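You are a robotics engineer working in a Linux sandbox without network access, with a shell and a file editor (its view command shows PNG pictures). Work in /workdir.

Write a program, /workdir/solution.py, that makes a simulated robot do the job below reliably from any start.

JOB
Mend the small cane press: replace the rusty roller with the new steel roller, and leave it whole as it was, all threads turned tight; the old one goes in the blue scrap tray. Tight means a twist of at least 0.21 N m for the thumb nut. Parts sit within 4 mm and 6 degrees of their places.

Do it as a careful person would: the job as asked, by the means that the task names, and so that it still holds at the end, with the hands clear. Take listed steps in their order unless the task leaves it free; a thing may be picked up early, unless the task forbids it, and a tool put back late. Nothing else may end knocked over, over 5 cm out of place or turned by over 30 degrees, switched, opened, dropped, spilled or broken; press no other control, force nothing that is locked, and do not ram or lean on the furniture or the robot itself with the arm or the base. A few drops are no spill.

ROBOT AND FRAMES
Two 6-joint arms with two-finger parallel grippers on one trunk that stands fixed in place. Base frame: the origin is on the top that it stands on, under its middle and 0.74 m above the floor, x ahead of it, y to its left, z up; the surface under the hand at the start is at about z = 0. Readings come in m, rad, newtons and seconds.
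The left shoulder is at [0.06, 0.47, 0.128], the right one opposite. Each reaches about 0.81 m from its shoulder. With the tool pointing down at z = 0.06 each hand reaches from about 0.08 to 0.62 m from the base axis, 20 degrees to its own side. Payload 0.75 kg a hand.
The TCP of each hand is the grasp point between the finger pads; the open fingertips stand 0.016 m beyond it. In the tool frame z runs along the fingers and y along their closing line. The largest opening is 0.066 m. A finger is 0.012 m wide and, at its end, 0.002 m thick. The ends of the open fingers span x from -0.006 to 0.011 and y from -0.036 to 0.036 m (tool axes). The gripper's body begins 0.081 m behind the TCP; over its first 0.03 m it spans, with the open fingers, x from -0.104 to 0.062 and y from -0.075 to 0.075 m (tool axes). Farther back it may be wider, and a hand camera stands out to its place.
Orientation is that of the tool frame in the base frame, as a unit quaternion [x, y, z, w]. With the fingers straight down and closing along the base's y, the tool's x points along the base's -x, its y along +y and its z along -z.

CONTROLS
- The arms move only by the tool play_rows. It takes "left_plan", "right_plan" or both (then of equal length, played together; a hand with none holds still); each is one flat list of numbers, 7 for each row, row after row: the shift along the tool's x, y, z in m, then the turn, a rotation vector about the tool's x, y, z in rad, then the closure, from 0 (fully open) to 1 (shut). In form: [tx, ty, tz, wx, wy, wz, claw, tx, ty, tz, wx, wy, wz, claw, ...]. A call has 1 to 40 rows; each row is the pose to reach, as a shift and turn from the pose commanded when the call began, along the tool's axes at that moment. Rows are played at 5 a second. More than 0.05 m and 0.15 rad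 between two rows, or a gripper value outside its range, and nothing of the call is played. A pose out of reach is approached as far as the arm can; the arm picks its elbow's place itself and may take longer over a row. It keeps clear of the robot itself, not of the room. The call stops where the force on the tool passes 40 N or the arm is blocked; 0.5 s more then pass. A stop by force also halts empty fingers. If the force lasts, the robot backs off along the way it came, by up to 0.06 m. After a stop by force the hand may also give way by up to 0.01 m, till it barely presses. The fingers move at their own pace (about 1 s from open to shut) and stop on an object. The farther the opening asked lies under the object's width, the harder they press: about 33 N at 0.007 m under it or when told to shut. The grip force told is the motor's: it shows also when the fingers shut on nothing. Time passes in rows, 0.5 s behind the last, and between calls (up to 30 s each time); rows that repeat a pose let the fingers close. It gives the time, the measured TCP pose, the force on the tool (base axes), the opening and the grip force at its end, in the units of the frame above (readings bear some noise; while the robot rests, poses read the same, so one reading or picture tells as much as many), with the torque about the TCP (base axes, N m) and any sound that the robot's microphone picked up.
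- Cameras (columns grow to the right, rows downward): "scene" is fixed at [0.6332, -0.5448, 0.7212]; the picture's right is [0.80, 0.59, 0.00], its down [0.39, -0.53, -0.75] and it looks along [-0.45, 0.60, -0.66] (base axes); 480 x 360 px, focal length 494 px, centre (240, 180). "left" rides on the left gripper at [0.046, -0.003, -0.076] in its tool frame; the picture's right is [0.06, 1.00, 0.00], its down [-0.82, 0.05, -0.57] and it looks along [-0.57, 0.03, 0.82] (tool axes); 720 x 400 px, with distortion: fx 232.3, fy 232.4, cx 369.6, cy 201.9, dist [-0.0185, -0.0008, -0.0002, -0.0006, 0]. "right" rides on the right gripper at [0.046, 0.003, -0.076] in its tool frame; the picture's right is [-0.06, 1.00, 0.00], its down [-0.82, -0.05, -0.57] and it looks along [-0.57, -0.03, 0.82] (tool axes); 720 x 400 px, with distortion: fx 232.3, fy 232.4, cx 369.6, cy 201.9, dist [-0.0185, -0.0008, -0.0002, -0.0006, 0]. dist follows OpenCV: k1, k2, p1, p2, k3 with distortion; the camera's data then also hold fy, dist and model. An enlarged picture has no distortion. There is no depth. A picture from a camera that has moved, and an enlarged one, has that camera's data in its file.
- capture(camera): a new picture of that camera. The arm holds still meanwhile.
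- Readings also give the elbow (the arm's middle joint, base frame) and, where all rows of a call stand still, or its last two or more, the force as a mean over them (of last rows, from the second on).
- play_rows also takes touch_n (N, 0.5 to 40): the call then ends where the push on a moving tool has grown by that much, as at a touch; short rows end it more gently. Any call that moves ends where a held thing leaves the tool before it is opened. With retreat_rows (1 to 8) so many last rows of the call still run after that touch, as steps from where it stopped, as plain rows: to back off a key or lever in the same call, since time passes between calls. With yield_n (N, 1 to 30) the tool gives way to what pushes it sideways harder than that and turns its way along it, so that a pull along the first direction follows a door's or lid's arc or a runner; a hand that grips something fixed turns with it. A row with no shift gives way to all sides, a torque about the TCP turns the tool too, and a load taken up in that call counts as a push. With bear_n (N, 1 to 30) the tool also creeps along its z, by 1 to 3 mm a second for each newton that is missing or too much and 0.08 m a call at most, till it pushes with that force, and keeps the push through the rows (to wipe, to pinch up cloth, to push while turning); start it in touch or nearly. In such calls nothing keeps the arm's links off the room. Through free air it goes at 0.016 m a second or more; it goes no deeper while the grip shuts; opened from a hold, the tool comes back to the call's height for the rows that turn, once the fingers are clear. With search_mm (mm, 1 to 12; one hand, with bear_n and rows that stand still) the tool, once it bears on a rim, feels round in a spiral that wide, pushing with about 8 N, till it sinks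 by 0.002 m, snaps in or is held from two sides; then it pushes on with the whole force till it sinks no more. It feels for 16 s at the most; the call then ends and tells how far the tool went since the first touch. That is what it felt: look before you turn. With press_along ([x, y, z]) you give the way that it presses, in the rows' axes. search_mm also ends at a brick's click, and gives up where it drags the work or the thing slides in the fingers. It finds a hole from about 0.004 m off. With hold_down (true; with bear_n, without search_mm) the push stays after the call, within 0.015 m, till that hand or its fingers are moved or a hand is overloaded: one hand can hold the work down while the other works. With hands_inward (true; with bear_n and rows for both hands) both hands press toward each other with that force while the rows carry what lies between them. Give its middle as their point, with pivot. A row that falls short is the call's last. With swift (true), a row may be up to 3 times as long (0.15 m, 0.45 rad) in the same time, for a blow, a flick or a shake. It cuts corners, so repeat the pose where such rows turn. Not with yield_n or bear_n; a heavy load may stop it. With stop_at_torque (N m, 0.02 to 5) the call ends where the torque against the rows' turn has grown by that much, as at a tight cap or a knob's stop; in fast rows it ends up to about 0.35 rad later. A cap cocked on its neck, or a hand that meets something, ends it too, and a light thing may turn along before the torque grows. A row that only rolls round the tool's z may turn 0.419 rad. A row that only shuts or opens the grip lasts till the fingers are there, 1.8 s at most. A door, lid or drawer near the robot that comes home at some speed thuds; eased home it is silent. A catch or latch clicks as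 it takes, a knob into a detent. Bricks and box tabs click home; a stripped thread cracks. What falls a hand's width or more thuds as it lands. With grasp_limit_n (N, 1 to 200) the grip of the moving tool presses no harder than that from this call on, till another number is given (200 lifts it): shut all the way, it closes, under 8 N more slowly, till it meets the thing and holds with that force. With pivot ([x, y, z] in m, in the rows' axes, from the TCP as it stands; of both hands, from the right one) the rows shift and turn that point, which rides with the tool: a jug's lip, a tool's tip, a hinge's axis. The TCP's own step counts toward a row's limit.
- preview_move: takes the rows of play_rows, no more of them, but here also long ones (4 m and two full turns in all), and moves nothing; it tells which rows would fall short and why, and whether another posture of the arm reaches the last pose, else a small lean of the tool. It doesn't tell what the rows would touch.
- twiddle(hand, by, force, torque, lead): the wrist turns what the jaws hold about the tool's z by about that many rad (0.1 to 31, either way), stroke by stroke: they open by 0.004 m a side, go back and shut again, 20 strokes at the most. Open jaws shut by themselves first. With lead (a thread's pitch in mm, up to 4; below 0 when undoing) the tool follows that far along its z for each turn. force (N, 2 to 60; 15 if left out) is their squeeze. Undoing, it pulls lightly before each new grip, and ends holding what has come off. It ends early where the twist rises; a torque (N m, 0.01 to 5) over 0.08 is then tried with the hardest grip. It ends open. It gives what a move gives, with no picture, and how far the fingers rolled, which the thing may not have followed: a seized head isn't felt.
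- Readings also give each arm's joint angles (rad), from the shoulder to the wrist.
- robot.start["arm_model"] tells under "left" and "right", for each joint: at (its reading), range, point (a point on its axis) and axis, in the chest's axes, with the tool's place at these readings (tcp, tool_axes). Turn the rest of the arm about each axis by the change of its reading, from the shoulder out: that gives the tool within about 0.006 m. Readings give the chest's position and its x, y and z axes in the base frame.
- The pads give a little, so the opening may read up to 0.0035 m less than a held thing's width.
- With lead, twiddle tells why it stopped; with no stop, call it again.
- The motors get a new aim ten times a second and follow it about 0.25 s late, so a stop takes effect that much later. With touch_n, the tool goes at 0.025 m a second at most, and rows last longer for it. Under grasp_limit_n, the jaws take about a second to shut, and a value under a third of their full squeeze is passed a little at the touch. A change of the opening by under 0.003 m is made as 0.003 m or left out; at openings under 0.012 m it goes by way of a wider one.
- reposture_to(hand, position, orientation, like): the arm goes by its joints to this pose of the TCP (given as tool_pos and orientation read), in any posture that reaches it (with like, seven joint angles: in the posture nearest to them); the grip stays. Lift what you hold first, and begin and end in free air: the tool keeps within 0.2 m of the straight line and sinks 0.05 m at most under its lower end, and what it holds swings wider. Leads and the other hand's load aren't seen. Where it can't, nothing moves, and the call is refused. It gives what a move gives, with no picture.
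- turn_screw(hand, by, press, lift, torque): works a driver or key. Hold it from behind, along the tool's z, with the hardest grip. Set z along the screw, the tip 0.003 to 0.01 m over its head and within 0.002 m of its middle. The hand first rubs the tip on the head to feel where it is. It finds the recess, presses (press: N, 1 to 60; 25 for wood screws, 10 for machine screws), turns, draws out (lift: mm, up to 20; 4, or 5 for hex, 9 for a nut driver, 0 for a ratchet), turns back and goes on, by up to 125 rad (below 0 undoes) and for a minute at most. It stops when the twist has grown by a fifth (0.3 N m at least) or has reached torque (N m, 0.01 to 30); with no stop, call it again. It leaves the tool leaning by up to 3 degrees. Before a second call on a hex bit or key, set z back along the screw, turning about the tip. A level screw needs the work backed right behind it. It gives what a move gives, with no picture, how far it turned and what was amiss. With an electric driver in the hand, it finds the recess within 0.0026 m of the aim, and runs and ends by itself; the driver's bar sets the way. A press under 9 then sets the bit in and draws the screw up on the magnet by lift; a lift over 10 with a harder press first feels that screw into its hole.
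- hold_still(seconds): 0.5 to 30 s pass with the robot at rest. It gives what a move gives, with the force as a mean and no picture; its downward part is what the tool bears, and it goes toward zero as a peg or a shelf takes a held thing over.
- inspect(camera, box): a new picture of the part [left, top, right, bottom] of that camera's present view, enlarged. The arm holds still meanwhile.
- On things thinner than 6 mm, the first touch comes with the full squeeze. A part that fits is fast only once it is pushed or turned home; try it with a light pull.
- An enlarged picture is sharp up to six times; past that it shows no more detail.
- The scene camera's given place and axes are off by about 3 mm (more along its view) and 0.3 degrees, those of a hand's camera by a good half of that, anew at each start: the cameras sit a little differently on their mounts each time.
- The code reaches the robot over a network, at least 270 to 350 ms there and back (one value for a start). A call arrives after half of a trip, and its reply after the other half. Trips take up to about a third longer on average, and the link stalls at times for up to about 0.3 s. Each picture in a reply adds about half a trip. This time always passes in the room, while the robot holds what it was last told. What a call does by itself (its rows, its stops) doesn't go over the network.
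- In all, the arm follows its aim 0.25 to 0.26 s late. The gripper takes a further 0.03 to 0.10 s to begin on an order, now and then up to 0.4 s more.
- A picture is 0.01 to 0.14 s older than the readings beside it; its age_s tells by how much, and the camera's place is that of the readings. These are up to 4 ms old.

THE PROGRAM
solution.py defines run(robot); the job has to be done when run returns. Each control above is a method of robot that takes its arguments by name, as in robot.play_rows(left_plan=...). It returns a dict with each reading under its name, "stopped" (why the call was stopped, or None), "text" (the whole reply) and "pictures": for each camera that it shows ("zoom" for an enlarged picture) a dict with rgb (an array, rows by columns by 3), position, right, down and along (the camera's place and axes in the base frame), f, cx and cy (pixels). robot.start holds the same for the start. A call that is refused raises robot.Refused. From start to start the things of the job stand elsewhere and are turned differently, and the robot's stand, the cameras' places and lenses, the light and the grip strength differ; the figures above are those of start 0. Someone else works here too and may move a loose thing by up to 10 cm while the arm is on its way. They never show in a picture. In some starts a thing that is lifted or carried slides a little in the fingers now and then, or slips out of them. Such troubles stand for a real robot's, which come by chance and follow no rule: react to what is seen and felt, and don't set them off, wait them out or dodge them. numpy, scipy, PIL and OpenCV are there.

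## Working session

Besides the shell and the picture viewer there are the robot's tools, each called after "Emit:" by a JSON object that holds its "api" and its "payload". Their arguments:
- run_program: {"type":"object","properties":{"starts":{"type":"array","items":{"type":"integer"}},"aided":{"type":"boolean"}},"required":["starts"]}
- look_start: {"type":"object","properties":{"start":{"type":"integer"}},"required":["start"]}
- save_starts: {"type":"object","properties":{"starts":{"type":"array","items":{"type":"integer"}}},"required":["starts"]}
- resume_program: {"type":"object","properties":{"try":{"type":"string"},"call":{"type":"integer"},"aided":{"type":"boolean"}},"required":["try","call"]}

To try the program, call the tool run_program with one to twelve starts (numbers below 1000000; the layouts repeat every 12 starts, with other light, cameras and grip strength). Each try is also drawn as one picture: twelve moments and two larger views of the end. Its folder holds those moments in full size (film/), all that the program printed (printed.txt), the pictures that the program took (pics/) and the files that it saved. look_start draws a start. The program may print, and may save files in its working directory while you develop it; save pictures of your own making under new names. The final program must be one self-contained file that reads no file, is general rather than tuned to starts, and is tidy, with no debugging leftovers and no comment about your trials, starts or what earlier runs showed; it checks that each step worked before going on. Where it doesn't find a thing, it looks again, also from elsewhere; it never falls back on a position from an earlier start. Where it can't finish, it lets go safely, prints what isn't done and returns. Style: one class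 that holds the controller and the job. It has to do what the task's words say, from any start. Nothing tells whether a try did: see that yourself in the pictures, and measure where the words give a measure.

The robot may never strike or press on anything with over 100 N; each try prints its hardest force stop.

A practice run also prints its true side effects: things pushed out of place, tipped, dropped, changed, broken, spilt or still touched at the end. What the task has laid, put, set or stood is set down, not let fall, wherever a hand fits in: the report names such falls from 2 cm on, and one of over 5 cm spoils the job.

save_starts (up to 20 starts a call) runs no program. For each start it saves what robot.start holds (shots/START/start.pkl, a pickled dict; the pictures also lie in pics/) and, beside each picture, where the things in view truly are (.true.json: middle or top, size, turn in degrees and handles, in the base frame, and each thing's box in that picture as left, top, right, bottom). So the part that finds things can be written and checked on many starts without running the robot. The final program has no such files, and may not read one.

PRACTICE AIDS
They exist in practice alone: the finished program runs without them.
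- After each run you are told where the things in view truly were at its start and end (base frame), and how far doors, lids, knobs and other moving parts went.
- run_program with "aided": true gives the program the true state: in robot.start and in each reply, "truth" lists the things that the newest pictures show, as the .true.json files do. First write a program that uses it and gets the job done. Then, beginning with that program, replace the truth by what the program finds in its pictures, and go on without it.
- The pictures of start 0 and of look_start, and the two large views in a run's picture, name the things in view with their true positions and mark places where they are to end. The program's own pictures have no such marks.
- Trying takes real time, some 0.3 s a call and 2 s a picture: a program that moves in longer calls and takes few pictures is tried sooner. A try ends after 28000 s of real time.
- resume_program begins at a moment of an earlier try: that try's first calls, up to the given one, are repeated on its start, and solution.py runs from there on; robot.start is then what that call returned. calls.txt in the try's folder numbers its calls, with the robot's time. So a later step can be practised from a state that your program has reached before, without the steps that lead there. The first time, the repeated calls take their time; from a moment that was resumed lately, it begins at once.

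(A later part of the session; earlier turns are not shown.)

View /tmp/m.png

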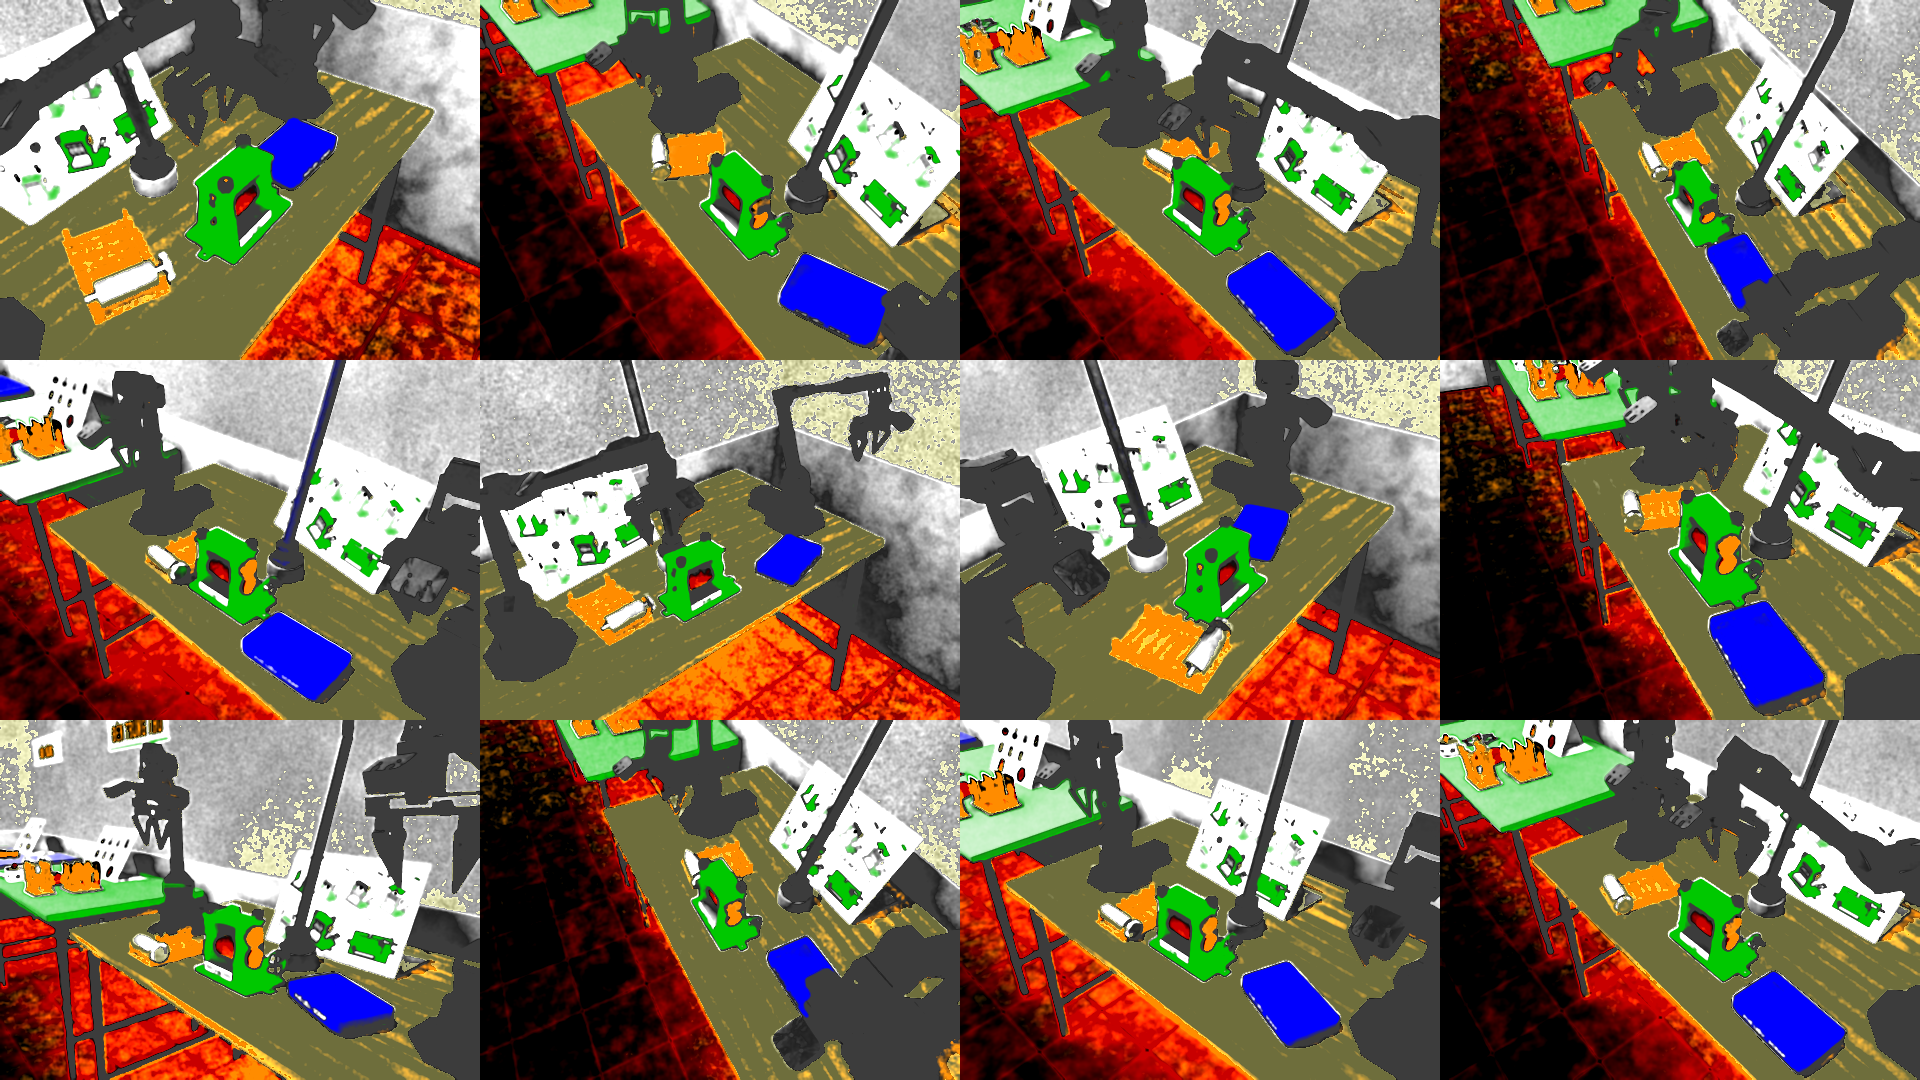

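```bash
cd /workdir/dev; wc -l *.py; cat a_core.py b_models.py
```

```text
  121 a_core.py
   94 b_models.py
   42 ba0.py
   44 base0.py
  249 c_vision.py
   61 d_arm.py
  209 e_ctl.py
   46 fitgeo.py
   42 geo0.py
   25 geo1.py
   16 geo2.py
   20 kin.py
   14 mont.py
   12 t1.py
   18 t10.py
   19 t11.py
   28 t12.py
   17 t13.py
   19 t2.py
   21 t3.py
   18 t4.py
   26 t5.py
   27 t6.py
   42 t7.py
    8 t8.py
    9 t9.py
   34 util.py
  101 vis0.py
   35 x_exp.py
   37 z_debug.py
 1454 total
"""Mend the cane press: swap the rusty roller for the new one and close the press again."""
from types import SimpleNamespace as Record

import cv2
import numpy as np
from scipy.spatial import ConvexHull
from scipy.spatial.transform import Rotation

MM, DEG = 1e-3, np.pi / 180


# ---------------------------------------------------------------- poses (4 x 4) and twists (shift, rotation vector)

def frame(position=(0, 0, 0), axes=None):
    pose = np.eye(4)
    pose[:3, 3] = position
    if axes is not None:
        pose[:3, :3] = axes
    return pose


def turn(axis, angle):
    return frame(axes=Rotation.from_euler(axis, angle).as_matrix())


def shift(x=0.0, y=0.0, z=0.0):
    return frame((x, y, z))


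def at(x, y, z):
    """A shift given in mm."""
    return frame(np.array([x, y, z]) * MM)


def inverse(pose):
    return frame(-pose[:3, :3].T @ pose[:3, 3], pose[:3, :3].T)


def apply(pose, points):
    return np.asarray(points) @ pose[:3, :3].T + pose[:3, 3]


def from_twist(twist):
    return frame(twist[:3], Rotation.from_rotvec(twist[3:]).as_matrix())


def to_twist(pose):
    return np.r_[pose[:3, 3], Rotation.from_matrix(pose[:3, :3]).as_rotvec()]


def heading(pose):
    return np.arctan2(pose[1, 0], pose[0, 0])


def adjoint(pose):
    axes = pose[:3, :3]
    return np.block([[axes, np.cross(pose[:3, 3], axes.T).T], [np.zeros((3, 3)), axes]])


def spread(pose, millimetres, degrees):
    """Covariance of a pose that is unsure by so much along and about its own axes, alike or axis by axis."""
    root = adjoint(pose) * np.r_[np.ones(3) * millimetres * MM, np.ones(3) * degrees * DEG]
    return root @ root.T


def carry(pose, covariance):
    return adjoint(pose) @ covariance @ adjoint(pose).T


# ---------------------------------------------------------------- shapes, as unions of convex solids given in mm

GREEN, DARK, BLUE, RUST, WOOD, STEEL, BRASS, PLAIN = range(8)


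def box(x0, x1, y0, y1, z0, z1, radius=0):
    bevel = ((1, 0.414, 0.414), (0.414, 1, 0.414), (0.414, 0.414, 1)) if radius else ((0, 0, 0),)
    return np.array([(x + sx * radius * (a - 1), y + sy * radius * (b - 1), z + sz * radius * (c - 1))
                     for x, sx in ((x0, -1), (x1, 1)) for y, sy in ((y0, -1), (y1, 1))
                     for z, sz in ((z0, -1), (z1, 1)) for a, b, c in bevel], float)


def rod(axis, centre, radius, start, end, sides=20):
    angle = np.arange(sides) * 2 * np.pi / sides
    ring = np.c_[np.cos(angle), np.sin(angle)] * radius * 2 / (1 + np.cos(np.pi / sides)) + centre
    return np.vstack([np.insert(ring, axis, a, 1) for a in (start, end)])


def slab(outline_xz, y0, y1):
    return np.array([(x, y, z) for x, z in outline_xz for y in (y0, y1)], float)


def moved(solids, pose):
    return [(apply(pose, points * MM) / MM, paint, weight) for points, paint, weight in solids]


def shape(solids):
    """Planes and edges of (points, paint, weight of its edges) solids; one of weight 0 only hides."""
    planes, edges, normals, owner, corners = [], [], [], [], []
    for index, (points, _, _) in enumerate(solids):
        hull = ConvexHull(np.asarray(points) * MM)
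        faces, first = hull.equations, sum(map(len, corners))
        planes.append(faces[np.unique(np.round(faces, 5) + 0.0, axis=0, return_index=True)[1]])
        for i, (triangle, neighbours) in enumerate(zip(hull.simplices, hull.neighbors)):
            for corner, j in enumerate(neighbours):
                if j > i and faces[i, :3] @ faces[j, :3] < 0.9999:
                    edges.append(np.delete(triangle, corner) + first)
                    normals.append((faces[i, :3], faces[j, :3]))
                    owner.append(index)
        corners.append(hull.points)
    normals = np.array(normals)
    return Record(planes=np.vstack(planes), starts=np.cumsum([0] + [len(p) for p in planes[:-1]]), solids=corners,
                  corners=np.vstack(corners), edges=np.array(edges), normals=normals, owner=np.array(owner),
                  sharp=(normals[:, 0] * normals[:, 1]).sum(1) < 0.66, paint=np.array([s[1] for s in solids]),
                  weight=np.array([s[2] for s in solids], float))



def clearance(body, pose, points):
    """A low estimate of how far the nearest of some points lies outside a shape."""
    heights = apply(inverse(pose), points) @ body.planes[:, :3].T + body.planes[:, 3]
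    return np.maximum.reduceat(heights, body.starts, 1).min()

def press_solids():
    """The frame of the press: z up from the table, y along the rollers toward the hand wheel."""
    solids = [(box(-60, 60, -85, 115, 0, 12, 2), GREEN, 1), (box(47.6, 49.6, -51.4, 51.4, 13, 35.4), PLAIN, 1),
              (box(-49.6, 47.6, -51.4, 51.4, 12, 35.3), PLAIN, 0), (rod(1, (-34, 55), 30, 94, 104, 12), GREEN, 0),
              (rod(1, (-34, 55), 9, 60, 100, 8), STEEL, 0), (rod(1, (-20, 72), 8, 100, 136, 8), DARK, 0),
              (box(-12, 12, -107, -85, 0, 3), GREEN, 1), (box(-12, 12, 115, 137, 0, 3), GREEN, 1),
              (rod(2, (0, -97), 4.5, 3, 6, 12), STEEL, 1), (rod(2, (0, 127), 4.5, 3, 6, 12), STEEL, 1)]
    for side in (1, -1):
        faces = (52 * side, 64 * side)
        solids += [(slab([(-46, 12), (46, 12), (41.3, 60), (-41.3, 60)], *faces), GREEN, 1)]
        for s in (1, -1):
            solids += [(slab([(6.4 * s, 60), (41.3 * s, 60), (36 * s, 114), (6.4 * s, 114)], *faces), GREEN, 1),
                       (slab([(8.4 * s, 114), (36 * s, 114), (36 * s, 142), (11.4 * s, 142), (8.4 * s, 137)], *faces), GREEN, 1)]
        stud = (-24 * side, 58 * side)
        solids += [(np.vstack([rod(2, stud, 3.9, 142, 166.7, 12), rod(2, stud, 2.9, 166.7, 167.7, 12)]), STEEL, 1)]
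    return solids


def roller_solids(journal, paint, gear_paint):
    return [(rod(1, (0, 0), 22, -49, 49, 24), paint, 1), (rod(1, (0, 0), journal, -70.6, 68.8, 16), paint, 1),
            (rod(1, (0, 0), 24.5, 68.8, 78.2), gear_paint, 0.3)]


def bridge_solids():
    """The origin is the middle of the plate's upper face."""
    tongue = [(-5.4, -25.3), (5.4, -25.3), (7.7, -19), (-7.7, -19), (7.7, -8), (-7.7, -8)]
    return [(box(-36, 36, -72, 72, -8, 0), GREEN, 1), (box(-7.8, 7.8, -17.8, 17.8, -3, 26, 2.9), GREEN, 1),
            (slab(tongue, 52, 64), BRASS, 1), (slab(tongue, -64, -52), BRASS, 1),
            (rod(2, (24, -58), 4.9, -1, 0.05, 16), PLAIN, 1), (rod(2, (-24, 58), 4.9, -1, 0.05, 16), PLAIN, 1)]


def nut_solids():
    """The origin is the middle of the hub's foot."""
    return [(rod(2, (0, 0), 15, 9.3, 24), DARK, 0.5), (rod(2, (0, 0), 8.7, 0, 9.3), BRASS, 0.5),
            (rod(2, (0, 0), 4.2, 23, 24.05), PLAIN, 1)]


def rest_solids():
    """The origin is under its middle; x points to the notch of the new roller."""
    solids = [(box(-105, 105, -68, 68, 0, 5), WOOD, 1)]
    for rail in ((53, 63), (-63, -53)):
        solids += [(box(-100, 100, *rail, 5, 30), WOOD, 1)]
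        solids += [(box(notch + 9 * s, notch + 20 * s, *rail, 30, 41), WOOD, 1) for notch in (-78, 0, 78) for s in (1, -1)]
    return solids


def tray_solids():
    arc = np.linspace(0, np.pi / 2, 4)
    return [(np.array([(sx * (55 - inset + 10 * np.cos(a)), sy * (90 - inset + 10 * np.sin(a)), z) for inset, z in ((4, 0), (0, 35))
                       for sx in (1, -1) for sy in (1, -1) for a in arc]), BLUE, 1)]


def finger_solids(gap):
    """The two fingers in the tool's frame."""
    wedge = ((14.8, (-1.9, 8.1), (0, 1.6)), (-35, (-20, 17.7), (5, 24.7)))
    root = ((-35, (-23, 24), (5, 26)), (-62, (-31, 28), (5, 28)))
    return [(np.array([(x, side * (gap / MM / 2 + y), z) for z, xs, ys in part for x in xs for y in ys]), DARK, weight)
            for side in (1, -1) for part, weight in ((wedge, 1), (root, 0))]


def palm_solids():
    """The gripper's body in the tool's frame: rail, camera housing, camera and wrist."""
    return [(box(*size), DARK, 0) for size in ((-33, 33, -75, 75, -111, -70), (-104, -30, -22, 22, -145, -81),
                                               (33, 62, -9, 9, -95, -74), (-35, 35, -35, 35, -220, -111))]


def hand_points(gap):
    """Points all over the hand, for checking that it has room."""
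    shares = np.linspace(0, 1, 7)[:, None, None, None]
    return np.vstack([np.unique((shares * points + (1 - shares) * points[:, None]).reshape(-1, 3).round(), axis=0)
                      for points, _, _ in finger_solids(gap) + palm_solids()[:3]]) * MM


def roller(journal, paint, gear_paint, seat):
    return Record(kind="roller", solids=roller_solids(journal, paint, gear_paint), paint=paint, seat=at(0, 0, seat),
                  grip=at(0, 5, 8), width=44 * MM, weight=3.0, entry=(166 - seat) * MM, lies=[at(0, 0, 23.5) @ turn("x", 1.4 * DEG)])


def nut(x, y):
    return Record(kind="nut", solids=nut_solids(), paint=DARK, seat=at(x, y, 150), grip=at(0, 0, 25), width=30 * MM,
                  weight=0.3, entry=21 * MM, lies=[np.eye(4)])


def catalogue():
    """All things. A seat is a part's pose in the press, the entry is how far above that it first may touch, and
    the lies are the ways in which it rests on the table."""
    return {"press": Record(kind="press", solids=press_solids(), paint=GREEN, lies=[np.eye(4)]),
            "rest": Record(kind="rest", solids=rest_solids(), paint=WOOD, lies=[np.eye(4)]),
            "tray": Record(kind="tray", solids=tray_solids(), paint=BLUE, lies=[np.eye(4)]),
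            "rusty roller": roller(6, RUST, RUST, 66), "new roller": roller(6, STEEL, STEEL, 66),
            "top roller": roller(8, DARK, BRASS, 116), "front nut": nut(24, -58), "back nut": nut(-24, 58),
            "bridge": Record(kind="bridge", solids=bridge_solids(), paint=GREEN, seat=at(0, 0, 150), grip=at(0, 0, 20),
                             width=15.6 * MM, weight=1.0, entry=29 * MM, lies=[at(0, 0, 25.3)])}
```

```bash
cd /workdir/dev; cat c_vision.py d_arm.py
```

```text
# ---------------------------------------------------------------- finding a shape in a picture

CELL = 0.005
TABLE = np.stack(np.meshgrid(np.arange(0, 0.5, CELL), np.arange(-0.55, 0.55, CELL), 0.0, indexing="ij"), -1)[:, :, 0]


def ramp(value, low, high):
    return np.clip((value - low) / (high - low), 0, 1)


def camera_pose(picture):
    axes = np.array([picture["right"], picture["down"], picture["along"]], float).T
    return frame(picture["position"], Rotation.from_matrix(axes).as_matrix())


def make_view(picture, table=None):
    """A picture without distortion, with its camera and one map for each telling paint.

    Paints are told by how they differ from the table; its colour is taken from this picture unless it is given."""
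    rgb = np.asarray(picture["rgb"], np.float32) / 255
    view = Record(f=picture["f"], centre=np.array([picture["cx"], picture["cy"]]) - 0.5, size=np.array(rgb.shape[1::-1]),
                  pose=camera_pose(picture), tone=np.sqrt(cv2.GaussianBlur(rgb, (0, 0), 0.6) + 0.01), rgb=picture["rgb"])
    red, green, blue = np.moveaxis(np.log(cv2.GaussianBlur(rgb, (0, 0), 1.0) + 0.04), 2, 0)
    colour = np.dstack([np.maximum(red, green), red - green, green - blue])
    if table is None:
        samples, inside = on_table(view, colour, TABLE[:70, 30:-30])
        samples = samples[inside & (samples[..., 1] > 0.03) & (samples[..., 2] > 0.1)]
        table = np.median(samples[samples[:, 0] > np.percentile(samples[:, 0], 95) - 0.5], 0)
    light, redness, yellowness = np.moveaxis(colour - table.astype(np.float32), 2, 0)
    is_green = ramp(np.minimum(table[1] - 0.2 - colour[..., 1], colour[..., 2]), 0.02, 0.2)
    is_blue = ramp(-colour[..., 2], 0.10, 0.30)
    drab = (1 - is_green) * (1 - is_blue)
    is_rust = ramp(-light, 0.1, 0.45) * ramp(redness, 0.08, 0.17)
    is_dark = ramp(-light, 0.4, 0.75) * drab * (1 - ramp(redness, 0.02, 0.1))
    is_wood = ramp(redness, 0.025, 0.075) * ramp(yellowness, -0.08, 0.02)
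    is_steel = ramp(-redness, 0.03, 0.1) * ramp(light, -0.6, -0.3) * drab
    view.cues = np.dstack([is_green, is_dark, is_blue, is_rust, is_wood, is_steel]).astype(np.float32)
    view.bare = ((np.abs(redness) < 0.07) & (np.abs(yellowness) < 0.16) & (light > -0.55)).astype(np.float32)
    view.table = table
    return view


def on_table(view, image, points):
    """What a map of the picture shows at a grid of points, and which of them lie within it."""
    pixels = project(view, apply(inverse(view.pose), points))
    return sample(image, pixels), (pixels > 0).all(2) & (pixels < view.size).all(2)


def project(view, points):
    return points[..., :2] / np.maximum(points[..., 2:], 1e-3) * view.f + view.centre


def rays(view, pixels):
    return np.concatenate([(pixels - view.centre) / view.f, np.ones(pixels.shape[:-1] + (1,))], -1)


def sample(image, pixels):
    pixels = pixels.astype(np.float32)
    return cv2.remap(image, pixels[..., 0], pixels[..., 1], cv2.INTER_LINEAR, borderMode=cv2.BORDER_REPLICATE)


def cast(scene, directions):
    """Depth, paint and normal of what each ray meets first among (shape, pose in the camera)."""
    depth, paint, normal = np.full(len(directions), 9.0), np.full(len(directions), -1), np.zeros((len(directions), 3))
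    for body, pose in scene:
        normals = body.planes[:, :3] @ pose[:3, :3].T
        slope = (directions @ normals.T).astype(np.float32)
        slope[slope == 0] = 1e-9
        reach = (normals @ pose[:3, 3] - body.planes[:, 3]).astype(np.float32) / slope
        entries = np.where(slope < 0, reach, -9)
        enter = np.maximum.reduceat(entries, body.starts, 1)
        enter[(enter > np.minimum.reduceat(np.where(slope > 0, reach, 9), body.starts, 1)) | (enter < 0)] = 9
        first = enter.min(1)
        hit = first < depth
        depth[hit], paint[hit] = first[hit], body.paint[enter[hit].argmin(1)]
        normal[hit] = normals[np.abs(entries[hit] - first[hit, None]).argmin(1)]
    return depth, paint, normal


def outline(view, body, pose, others=(), count=500, margin=-3):
    """Points on the visible edges of a shape, with their normals in the picture and the paint on both sides."""
    corners = apply(pose, body.corners)
    a, b = corners[body.edges[:, 0]], corners[body.edges[:, 1]]
    front = np.einsum("efk,ek->ef", body.normals @ pose[:3, :3].T, a) < 0
    drawn = (front[:, 0] != front[:, 1]) | (body.sharp & front.any(1))
    drawn &= (body.weight[body.owner] > 0) & (a[:, 2] > 0.01) & (b[:, 2] > 0.01)
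    if not drawn.any():
        return None
    a, b, weight, rounded = a[drawn], b[drawn], body.weight[body.owner[drawn]], ~body.sharp[drawn]
    along = project(view, b) - project(view, a)
    length = np.hypot(*along.T) + 1e-9
    run = np.cumsum(np.minimum(length, 900))
    step = np.clip(run[-1] / (2 * count), 1.5, 4000 / count)
    marks = np.arange(0, run[-1], step)
    edge = np.searchsorted(run, marks)
    points = b[edge] + (a - b)[edge] * ((run[edge] - marks) / np.minimum(length, 900)[edge])[:, None]
    pixels = project(view, points)
    inside = (pixels > -margin).all(1) & (pixels < view.size - 1 + margin).all(1)
    edge, points, pixels = edge[inside], points[inside], pixels[inside]
    normal = np.c_[-along[edge, 1], along[edge, 0]] / length[edge, None]
    probes = np.vstack([pixels, pixels - 2 * normal, pixels + 2 * normal])
    depth, paint, facing = (x.reshape((3, len(edge)) + x.shape[1:])
                            for x in cast([(body, pose), *others], rays(view, probes)))
    slack = 0.0007 + points[:, 2] * 8 / view.f
    seen = (paint[1] != paint[2]) | ((facing[1] * facing[2]).sum(1) < 0.8) | (np.abs(depth[1] - depth[2]) > 3 * slack)
    seen &= (depth[0] > points[:, 2] - 0.0007) & (np.minimum(depth[1], depth[2]) > points[:, 2] - slack - 0.01 * rounded[edge])
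    if seen.sum() < 12:
        return None
    sign = (paint[2, seen, None] == np.arange(6)) * 1.0 - (paint[1, seen, None] == np.arange(6))
    plain = np.where(paint[1, seen] == paint[2, seen], 0.4, 1.0)
    return Record(points=points[seen], pixels=pixels[seen], normal=normal[seen], sign=sign, step=step,
                  weight=weight[edge[seen]] * plain)


def normal_jacobian(view, points, normal):
    """Pixels by which points move along their normals for each twist of the shape in the camera's frame."""
    slope = np.c_[normal, -(normal * points[:, :2]).sum(1) / points[:, 2]] * view.f / points[:, 2:]
    return np.c_[slope, np.cross(points, slope)]


def contrast(tone_step, cue_step, sign):
    """From 0 to 1: how much a step in the picture looks like the edge that is expected there."""
    plain = np.minimum(np.linalg.norm(tone_step, axis=-1) / 0.12, 1)
    told = np.clip((cue_step * sign).sum(-1) * 1.5, -0.3, 1)
    return np.where(sign.any(-1), 0.35 * plain + 0.65 * told, 0.7 * plain)


def search(view, edges, covariance, tries=2500):
    """The twist within the covariance that lays the edges best on the picture, by a beam search from coarse to fine."""
    random = np.random.default_rng(1)
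    rows = np.vstack([normal_jacobian(view, edges.points, np.tile(n, (len(edges.points), 1))) for n in np.eye(2)])
    motion = rows.T @ rows / len(rows)
    stiffness = np.linalg.inv(covariance)
    reach = np.sqrt(np.trace(motion @ covariance))
    extent = np.sqrt(np.linalg.eigvalsh(np.cov(edges.pixels.T))[0])
    scale = float(np.clip(min(reach / 2.5, extent / 2.5), 1.2, 10))
    twists = np.vstack([np.zeros(6), random.normal(size=(tries, 6)) @ np.linalg.cholesky(covariance).T * 1.2])
    while True:
        tone, cues = (cv2.GaussianBlur(m, (0, 0), 0.6 * scale) for m in (view.tone, view.cues))
        root = np.linalg.cholesky(np.linalg.inv(stiffness + 3 * motion / scale ** 2))
        for _ in range(3):
            moved = edges.points @ Rotation.from_rotvec(twists[:, 3:]).as_matrix().transpose(0, 2, 1)
            pixels = project(view, moved + twists[:, None, :3])
            before, behind = pixels - scale * edges.normal, pixels + scale * edges.normal
            score = contrast(sample(tone, behind) - sample(tone, before), sample(cues, behind) - sample(cues, before),
                             edges.sign) @ edges.weight / edges.weight.sum()
            score -= 0.004 * np.einsum("ki,ij,kj->k", twists, stiffness, twists)
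            beam = []
            for twist in twists[np.argsort(-score)[:300]]:
                if len(beam) < 12 and all((twist - b) @ motion @ (twist - b) > (0.5 * scale) ** 2 for b in beam):
                    beam.append(twist)
            parents = np.repeat(beam, np.r_[100, 50, np.full(10, 25)][:len(beam)], 0)
            twists = np.vstack([beam, parents + random.normal(size=parents.shape) @ root.T])
        if scale < 1.6:
            return beam[0]
        scale /= 1.6


def match(view, edges, reach):
    """For each edge point, how far along its normal the picture's edge lies, and how clear that is."""
    offsets = np.arange(-reach - 2, reach + 3)
    tangent = edges.normal[:, ::-1] * (1, -1)
    lines = [edges.pixels[:, None] + offsets[:, None] * edges.normal[:, None] + s * tangent[:, None] for s in (-1.5, 0, 1.5)]
    tone, cues = (sum(sample(m, line) for line in lines) / 3 for m in (view.tone, view.cues))
    slope = np.linalg.norm(tone[:, 2:] - tone[:, :-2], axis=2)
    middle = slope[:, 1:-1]
    told = np.clip(((cues[:, 4:] - cues[:, :-4]) * edges.sign[:, None]).sum(2) * 1.5, -0.3, 1)
    merit = ((middle >= slope[:, :-2]) & (middle > slope[:, 2:])) * np.minimum(middle, 0.15) ** 0.7 * (0.4 + told)
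    merit *= np.exp(-0.5 * (offsets[2:-2] / (0.6 * reach)) ** 2)
    index, best = np.arange(len(merit)), merit.argmax(1)
    left, peak, right = (slope[index, best + k] for k in range(3))
    offset = offsets[best + 2] + 0.5 * (left - right) / np.minimum(left - 2 * peak + right, -1e-6)
    clear = ramp(peak, 0.012, 0.06) * (merit[index, best] > 0)
    return np.where(clear > 0, offset, 0), clear


def locate(view, body, guess, covariance, others=(), tries=2500):
    """Pose of a shape in the camera's frame near a guess, with its covariance and the share of edges that fit."""
    edges = outline(view, body, guess, others, 160)
    if edges is None:
        return None
    pose = from_twist(search(view, edges, covariance, tries)) @ guess
    stiffness = np.linalg.inv(covariance)
    for reach in (5, 3, 2, 2):
        edges = outline(view, body, pose, others)
        if edges is None:
            return None
        offset, clear = match(view, edges, reach)
        rows, strayed, step = normal_jacobian(view, edges.points, edges.normal), to_twist(pose @ inverse(guess)), np.zeros(6)
        for _ in range(4):
            miss = offset - rows @ step
            weight = edges.weight * clear / (1 + (miss / (0.35 * reach)) ** 2) ** 2 * min(edges.step / 6, 1)
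            information = rows.T @ (rows * weight[:, None])
            step = np.linalg.solve(information + stiffness, rows.T @ (weight * offset) - stiffness @ strayed)
        pose = from_twist(step) @ pose
    fit = (edges.weight * ramp(clear, 0, 0.5) * (np.abs(miss) < 0.8)).sum() / edges.weight.sum()
    return Record(pose=pose, information=information / 4, covariance=np.linalg.inv(information / 4 + stiffness), fit=fit,
                  length=edges.weight.sum() * edges.step, edges=edges)



def depth_map(view, scene, step=6):
    """Depth of the known shapes at every few pixels."""
    pixels = np.dstack(np.meshgrid(*(np.arange(0, n + step, step) for n in view.size)))
    return cast(scene, rays(view, pixels.reshape(-1, 2)))[0].reshape(pixels.shape[:2]).astype(np.float32), step


def sweep(view, body, stances, low, high, others, grid):
    """The likeliest poses of a shape that has one of the stances anywhere between two corners of the table."""
    to_camera, (hidden, step), blurred, best = inverse(view.pose), depth_map(view, others), {}, []
    counts = np.maximum(np.ceil(np.subtract(high, low) / 0.15), 1).astype(int)
    cell = np.subtract(high, low) / counts
    offsets = np.dstack(np.meshgrid(*(np.arange(-c / 2, c / 2, grid) + grid / 2 for c in cell), 0)).reshape(-1, 3)
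    for index in np.ndindex(*counts):
        middle = shift(*(low + (np.array(index) + 0.5) * cell))
        distance = (to_camera @ middle)[2, 3]
        if distance < 0.04:
            continue
        scale = 1.5 ** np.clip(np.round(np.log(0.7 * grid * view.f / distance) / np.log(1.5)), 1, 7)
        if scale not in blurred:
            blurred[scale] = [cv2.GaussianBlur(m, (0, 0), 0.6 * scale) for m in (view.tone, view.cues)]
        tone, cues = blurred[scale]
        for stance in stances:
            edges = outline(view, body, to_camera @ middle @ stance, count=70, margin=np.inf)
            if edges is None:
                continue
            points = edges.points + (offsets @ to_camera[:3, :3].T)[:, None]
            pixels = project(view, points)
            before, behind = pixels - scale * edges.normal, pixels + scale * edges.normal
            score = contrast(sample(tone, behind) - sample(tone, before), sample(cues, behind) - sample(cues, before), edges.sign)
            seen = (pixels > 0).all(2) & (pixels < view.size).all(2) & (sample(hidden, pixels / step) > points[..., 2])
            score = np.where(seen, score, 0.15) @ edges.weight / edges.weight.sum()
            best += [(score[k], shift(*offsets[k]) @ middle @ stance) for k in np.argsort(-score)[:3]]
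    kept = []
    for _, pose in sorted(best, key=lambda entry: -entry[0]):
        if len(kept) < 8 and all(np.abs(apply(pose, body.corners) - apply(k, body.corners)).max() > 3 * grid for k in kept):
            kept.append(pose)
    return kept


def painted(view, body, pose, paint, others):
    """How well, from 0 to 1, the visible faces of one paint show it in the picture."""
    pixels = np.clip(project(view, apply(pose, body.corners)), 0, view.size - 1)
    pixels = np.dstack(np.meshgrid(*np.linspace(pixels.min(0), pixels.max(0), 32).T))
    directions = rays(view, pixels.reshape(-1, 2))
    depth, paints, _ = cast([(body, pose)], directions)
    seen = (paints == paint) & (depth < cast(others, directions)[0])
    return float(sample(view.cues[..., paint], pixels).ravel()[seen].mean()) if seen.sum() > 8 else 0.0

# ---------------------------------------------------------------- the arms

HANDS = ("left", "right")
JOINTS = [0, 1, 3, 4, 5, 6]
OPENING = 0.066
DEAD_BAND = np.array([2.3, 17, 4.5, 1.7, 2.3, 2.2]) * 1e-3


def hand_pose(position, facing, lean=0.0):
    """Fingers down with the camera looking toward facing; a lean makes it look more steeply down."""
    return frame(position) @ turn("z", facing) @ frame(axes=np.diag([-1.0, 1, -1])) @ turn("y", lean)


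def between(a, b, share):
    return a @ from_twist(to_twist(inverse(a) @ b) * share)


def make_arm(start, hand):
    model = start["arm_model"][hand]
    chest = frame(start["chest position"], np.array(start["chest axes"]).T)
    axes = np.array(model["axis"])[JOINTS] @ chest[:3, :3].T
    tool = chest @ frame(model["tcp"], Rotation.from_matrix(np.array(model["tool_axes"]).T).as_matrix())
    arm = Record(at=np.array(model["at"])[JOINTS], points=apply(chest, np.array(model["point"])[JOINTS]), tool=tool,
                 axes=axes / np.linalg.norm(axes, axis=1)[:, None], limits=np.array(model["range"])[JOINTS],
                 slack=np.zeros(6), claw=0.0, seen=None, held=None, mounts=[])
    size = error_basis(arm, arm.at, np.eye(4), 0).shape[1]
    arm.errors, arm.doubt = np.zeros(size), np.eye(size)
    return arm


def chain(arm, angles):
    """Pose of the tool, pose of each joint, and the twist that each joint gives for one rad."""
    pose, joints, twists = np.eye(4), [], []
    for point, axis, turned in zip(arm.points, arm.axes, Rotation.from_rotvec(arm.axes * (angles - arm.at)[:, None]).as_matrix()):
        joints.append(pose @ frame(point))
        twists.append(np.r_[np.cross(joints[-1][:3, 3], pose[:3, :3] @ axis), pose[:3, :3] @ axis])
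        pose = pose @ frame(point - turned @ point, turned)
    return pose @ arm.tool, joints, np.array(twists).T


def solve_joints(arm, pose, angles):
    """Joint angles near the given ones that reach a pose, and whether they do so within their ranges."""
    for _ in range(30):
        tool, _, twists = chain(arm, angles)
        miss, rows = to_twist(inverse(tool) @ pose), adjoint(inverse(tool)) @ twists
        if np.abs(miss).max() < 2e-5:
            return angles, bool(((angles > arm.limits[:, 0] + 0.04) & (angles < arm.limits[:, 1] - 0.04)).all())
        step = np.linalg.solve(rows.T @ rows + 1e-5 * np.eye(6), rows.T @ miss)
        angles = angles + step / max(1, np.abs(step).max() / 0.5)
    return angles, False


def error_basis(arm, angles, mount, load):
    """How each unknown fault of the arm, at one standard deviation, twists the hand's camera in its own frame."""
    tool, joints, twists = chain(arm, angles)
    sag = twists.T @ np.r_[0, 0, -load, np.cross(tool[:3, 3], (0, 0, -load))]
    columns = [np.diag([0.012, 0.012, 0.002, 0.002, 0.002, 0.02]), twists * [0.02, 0.01, 0.01, 0.03, 0.03, 0.03],
               twists * sag * 0.005] + [adjoint(joint) * np.repeat((0.0007, 0.003), 3) for joint in joints]
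    return np.hstack([adjoint(inverse(tool @ mount)) @ np.hstack(columns), np.diag(np.repeat((0.0017, 0.003), 3))])
```

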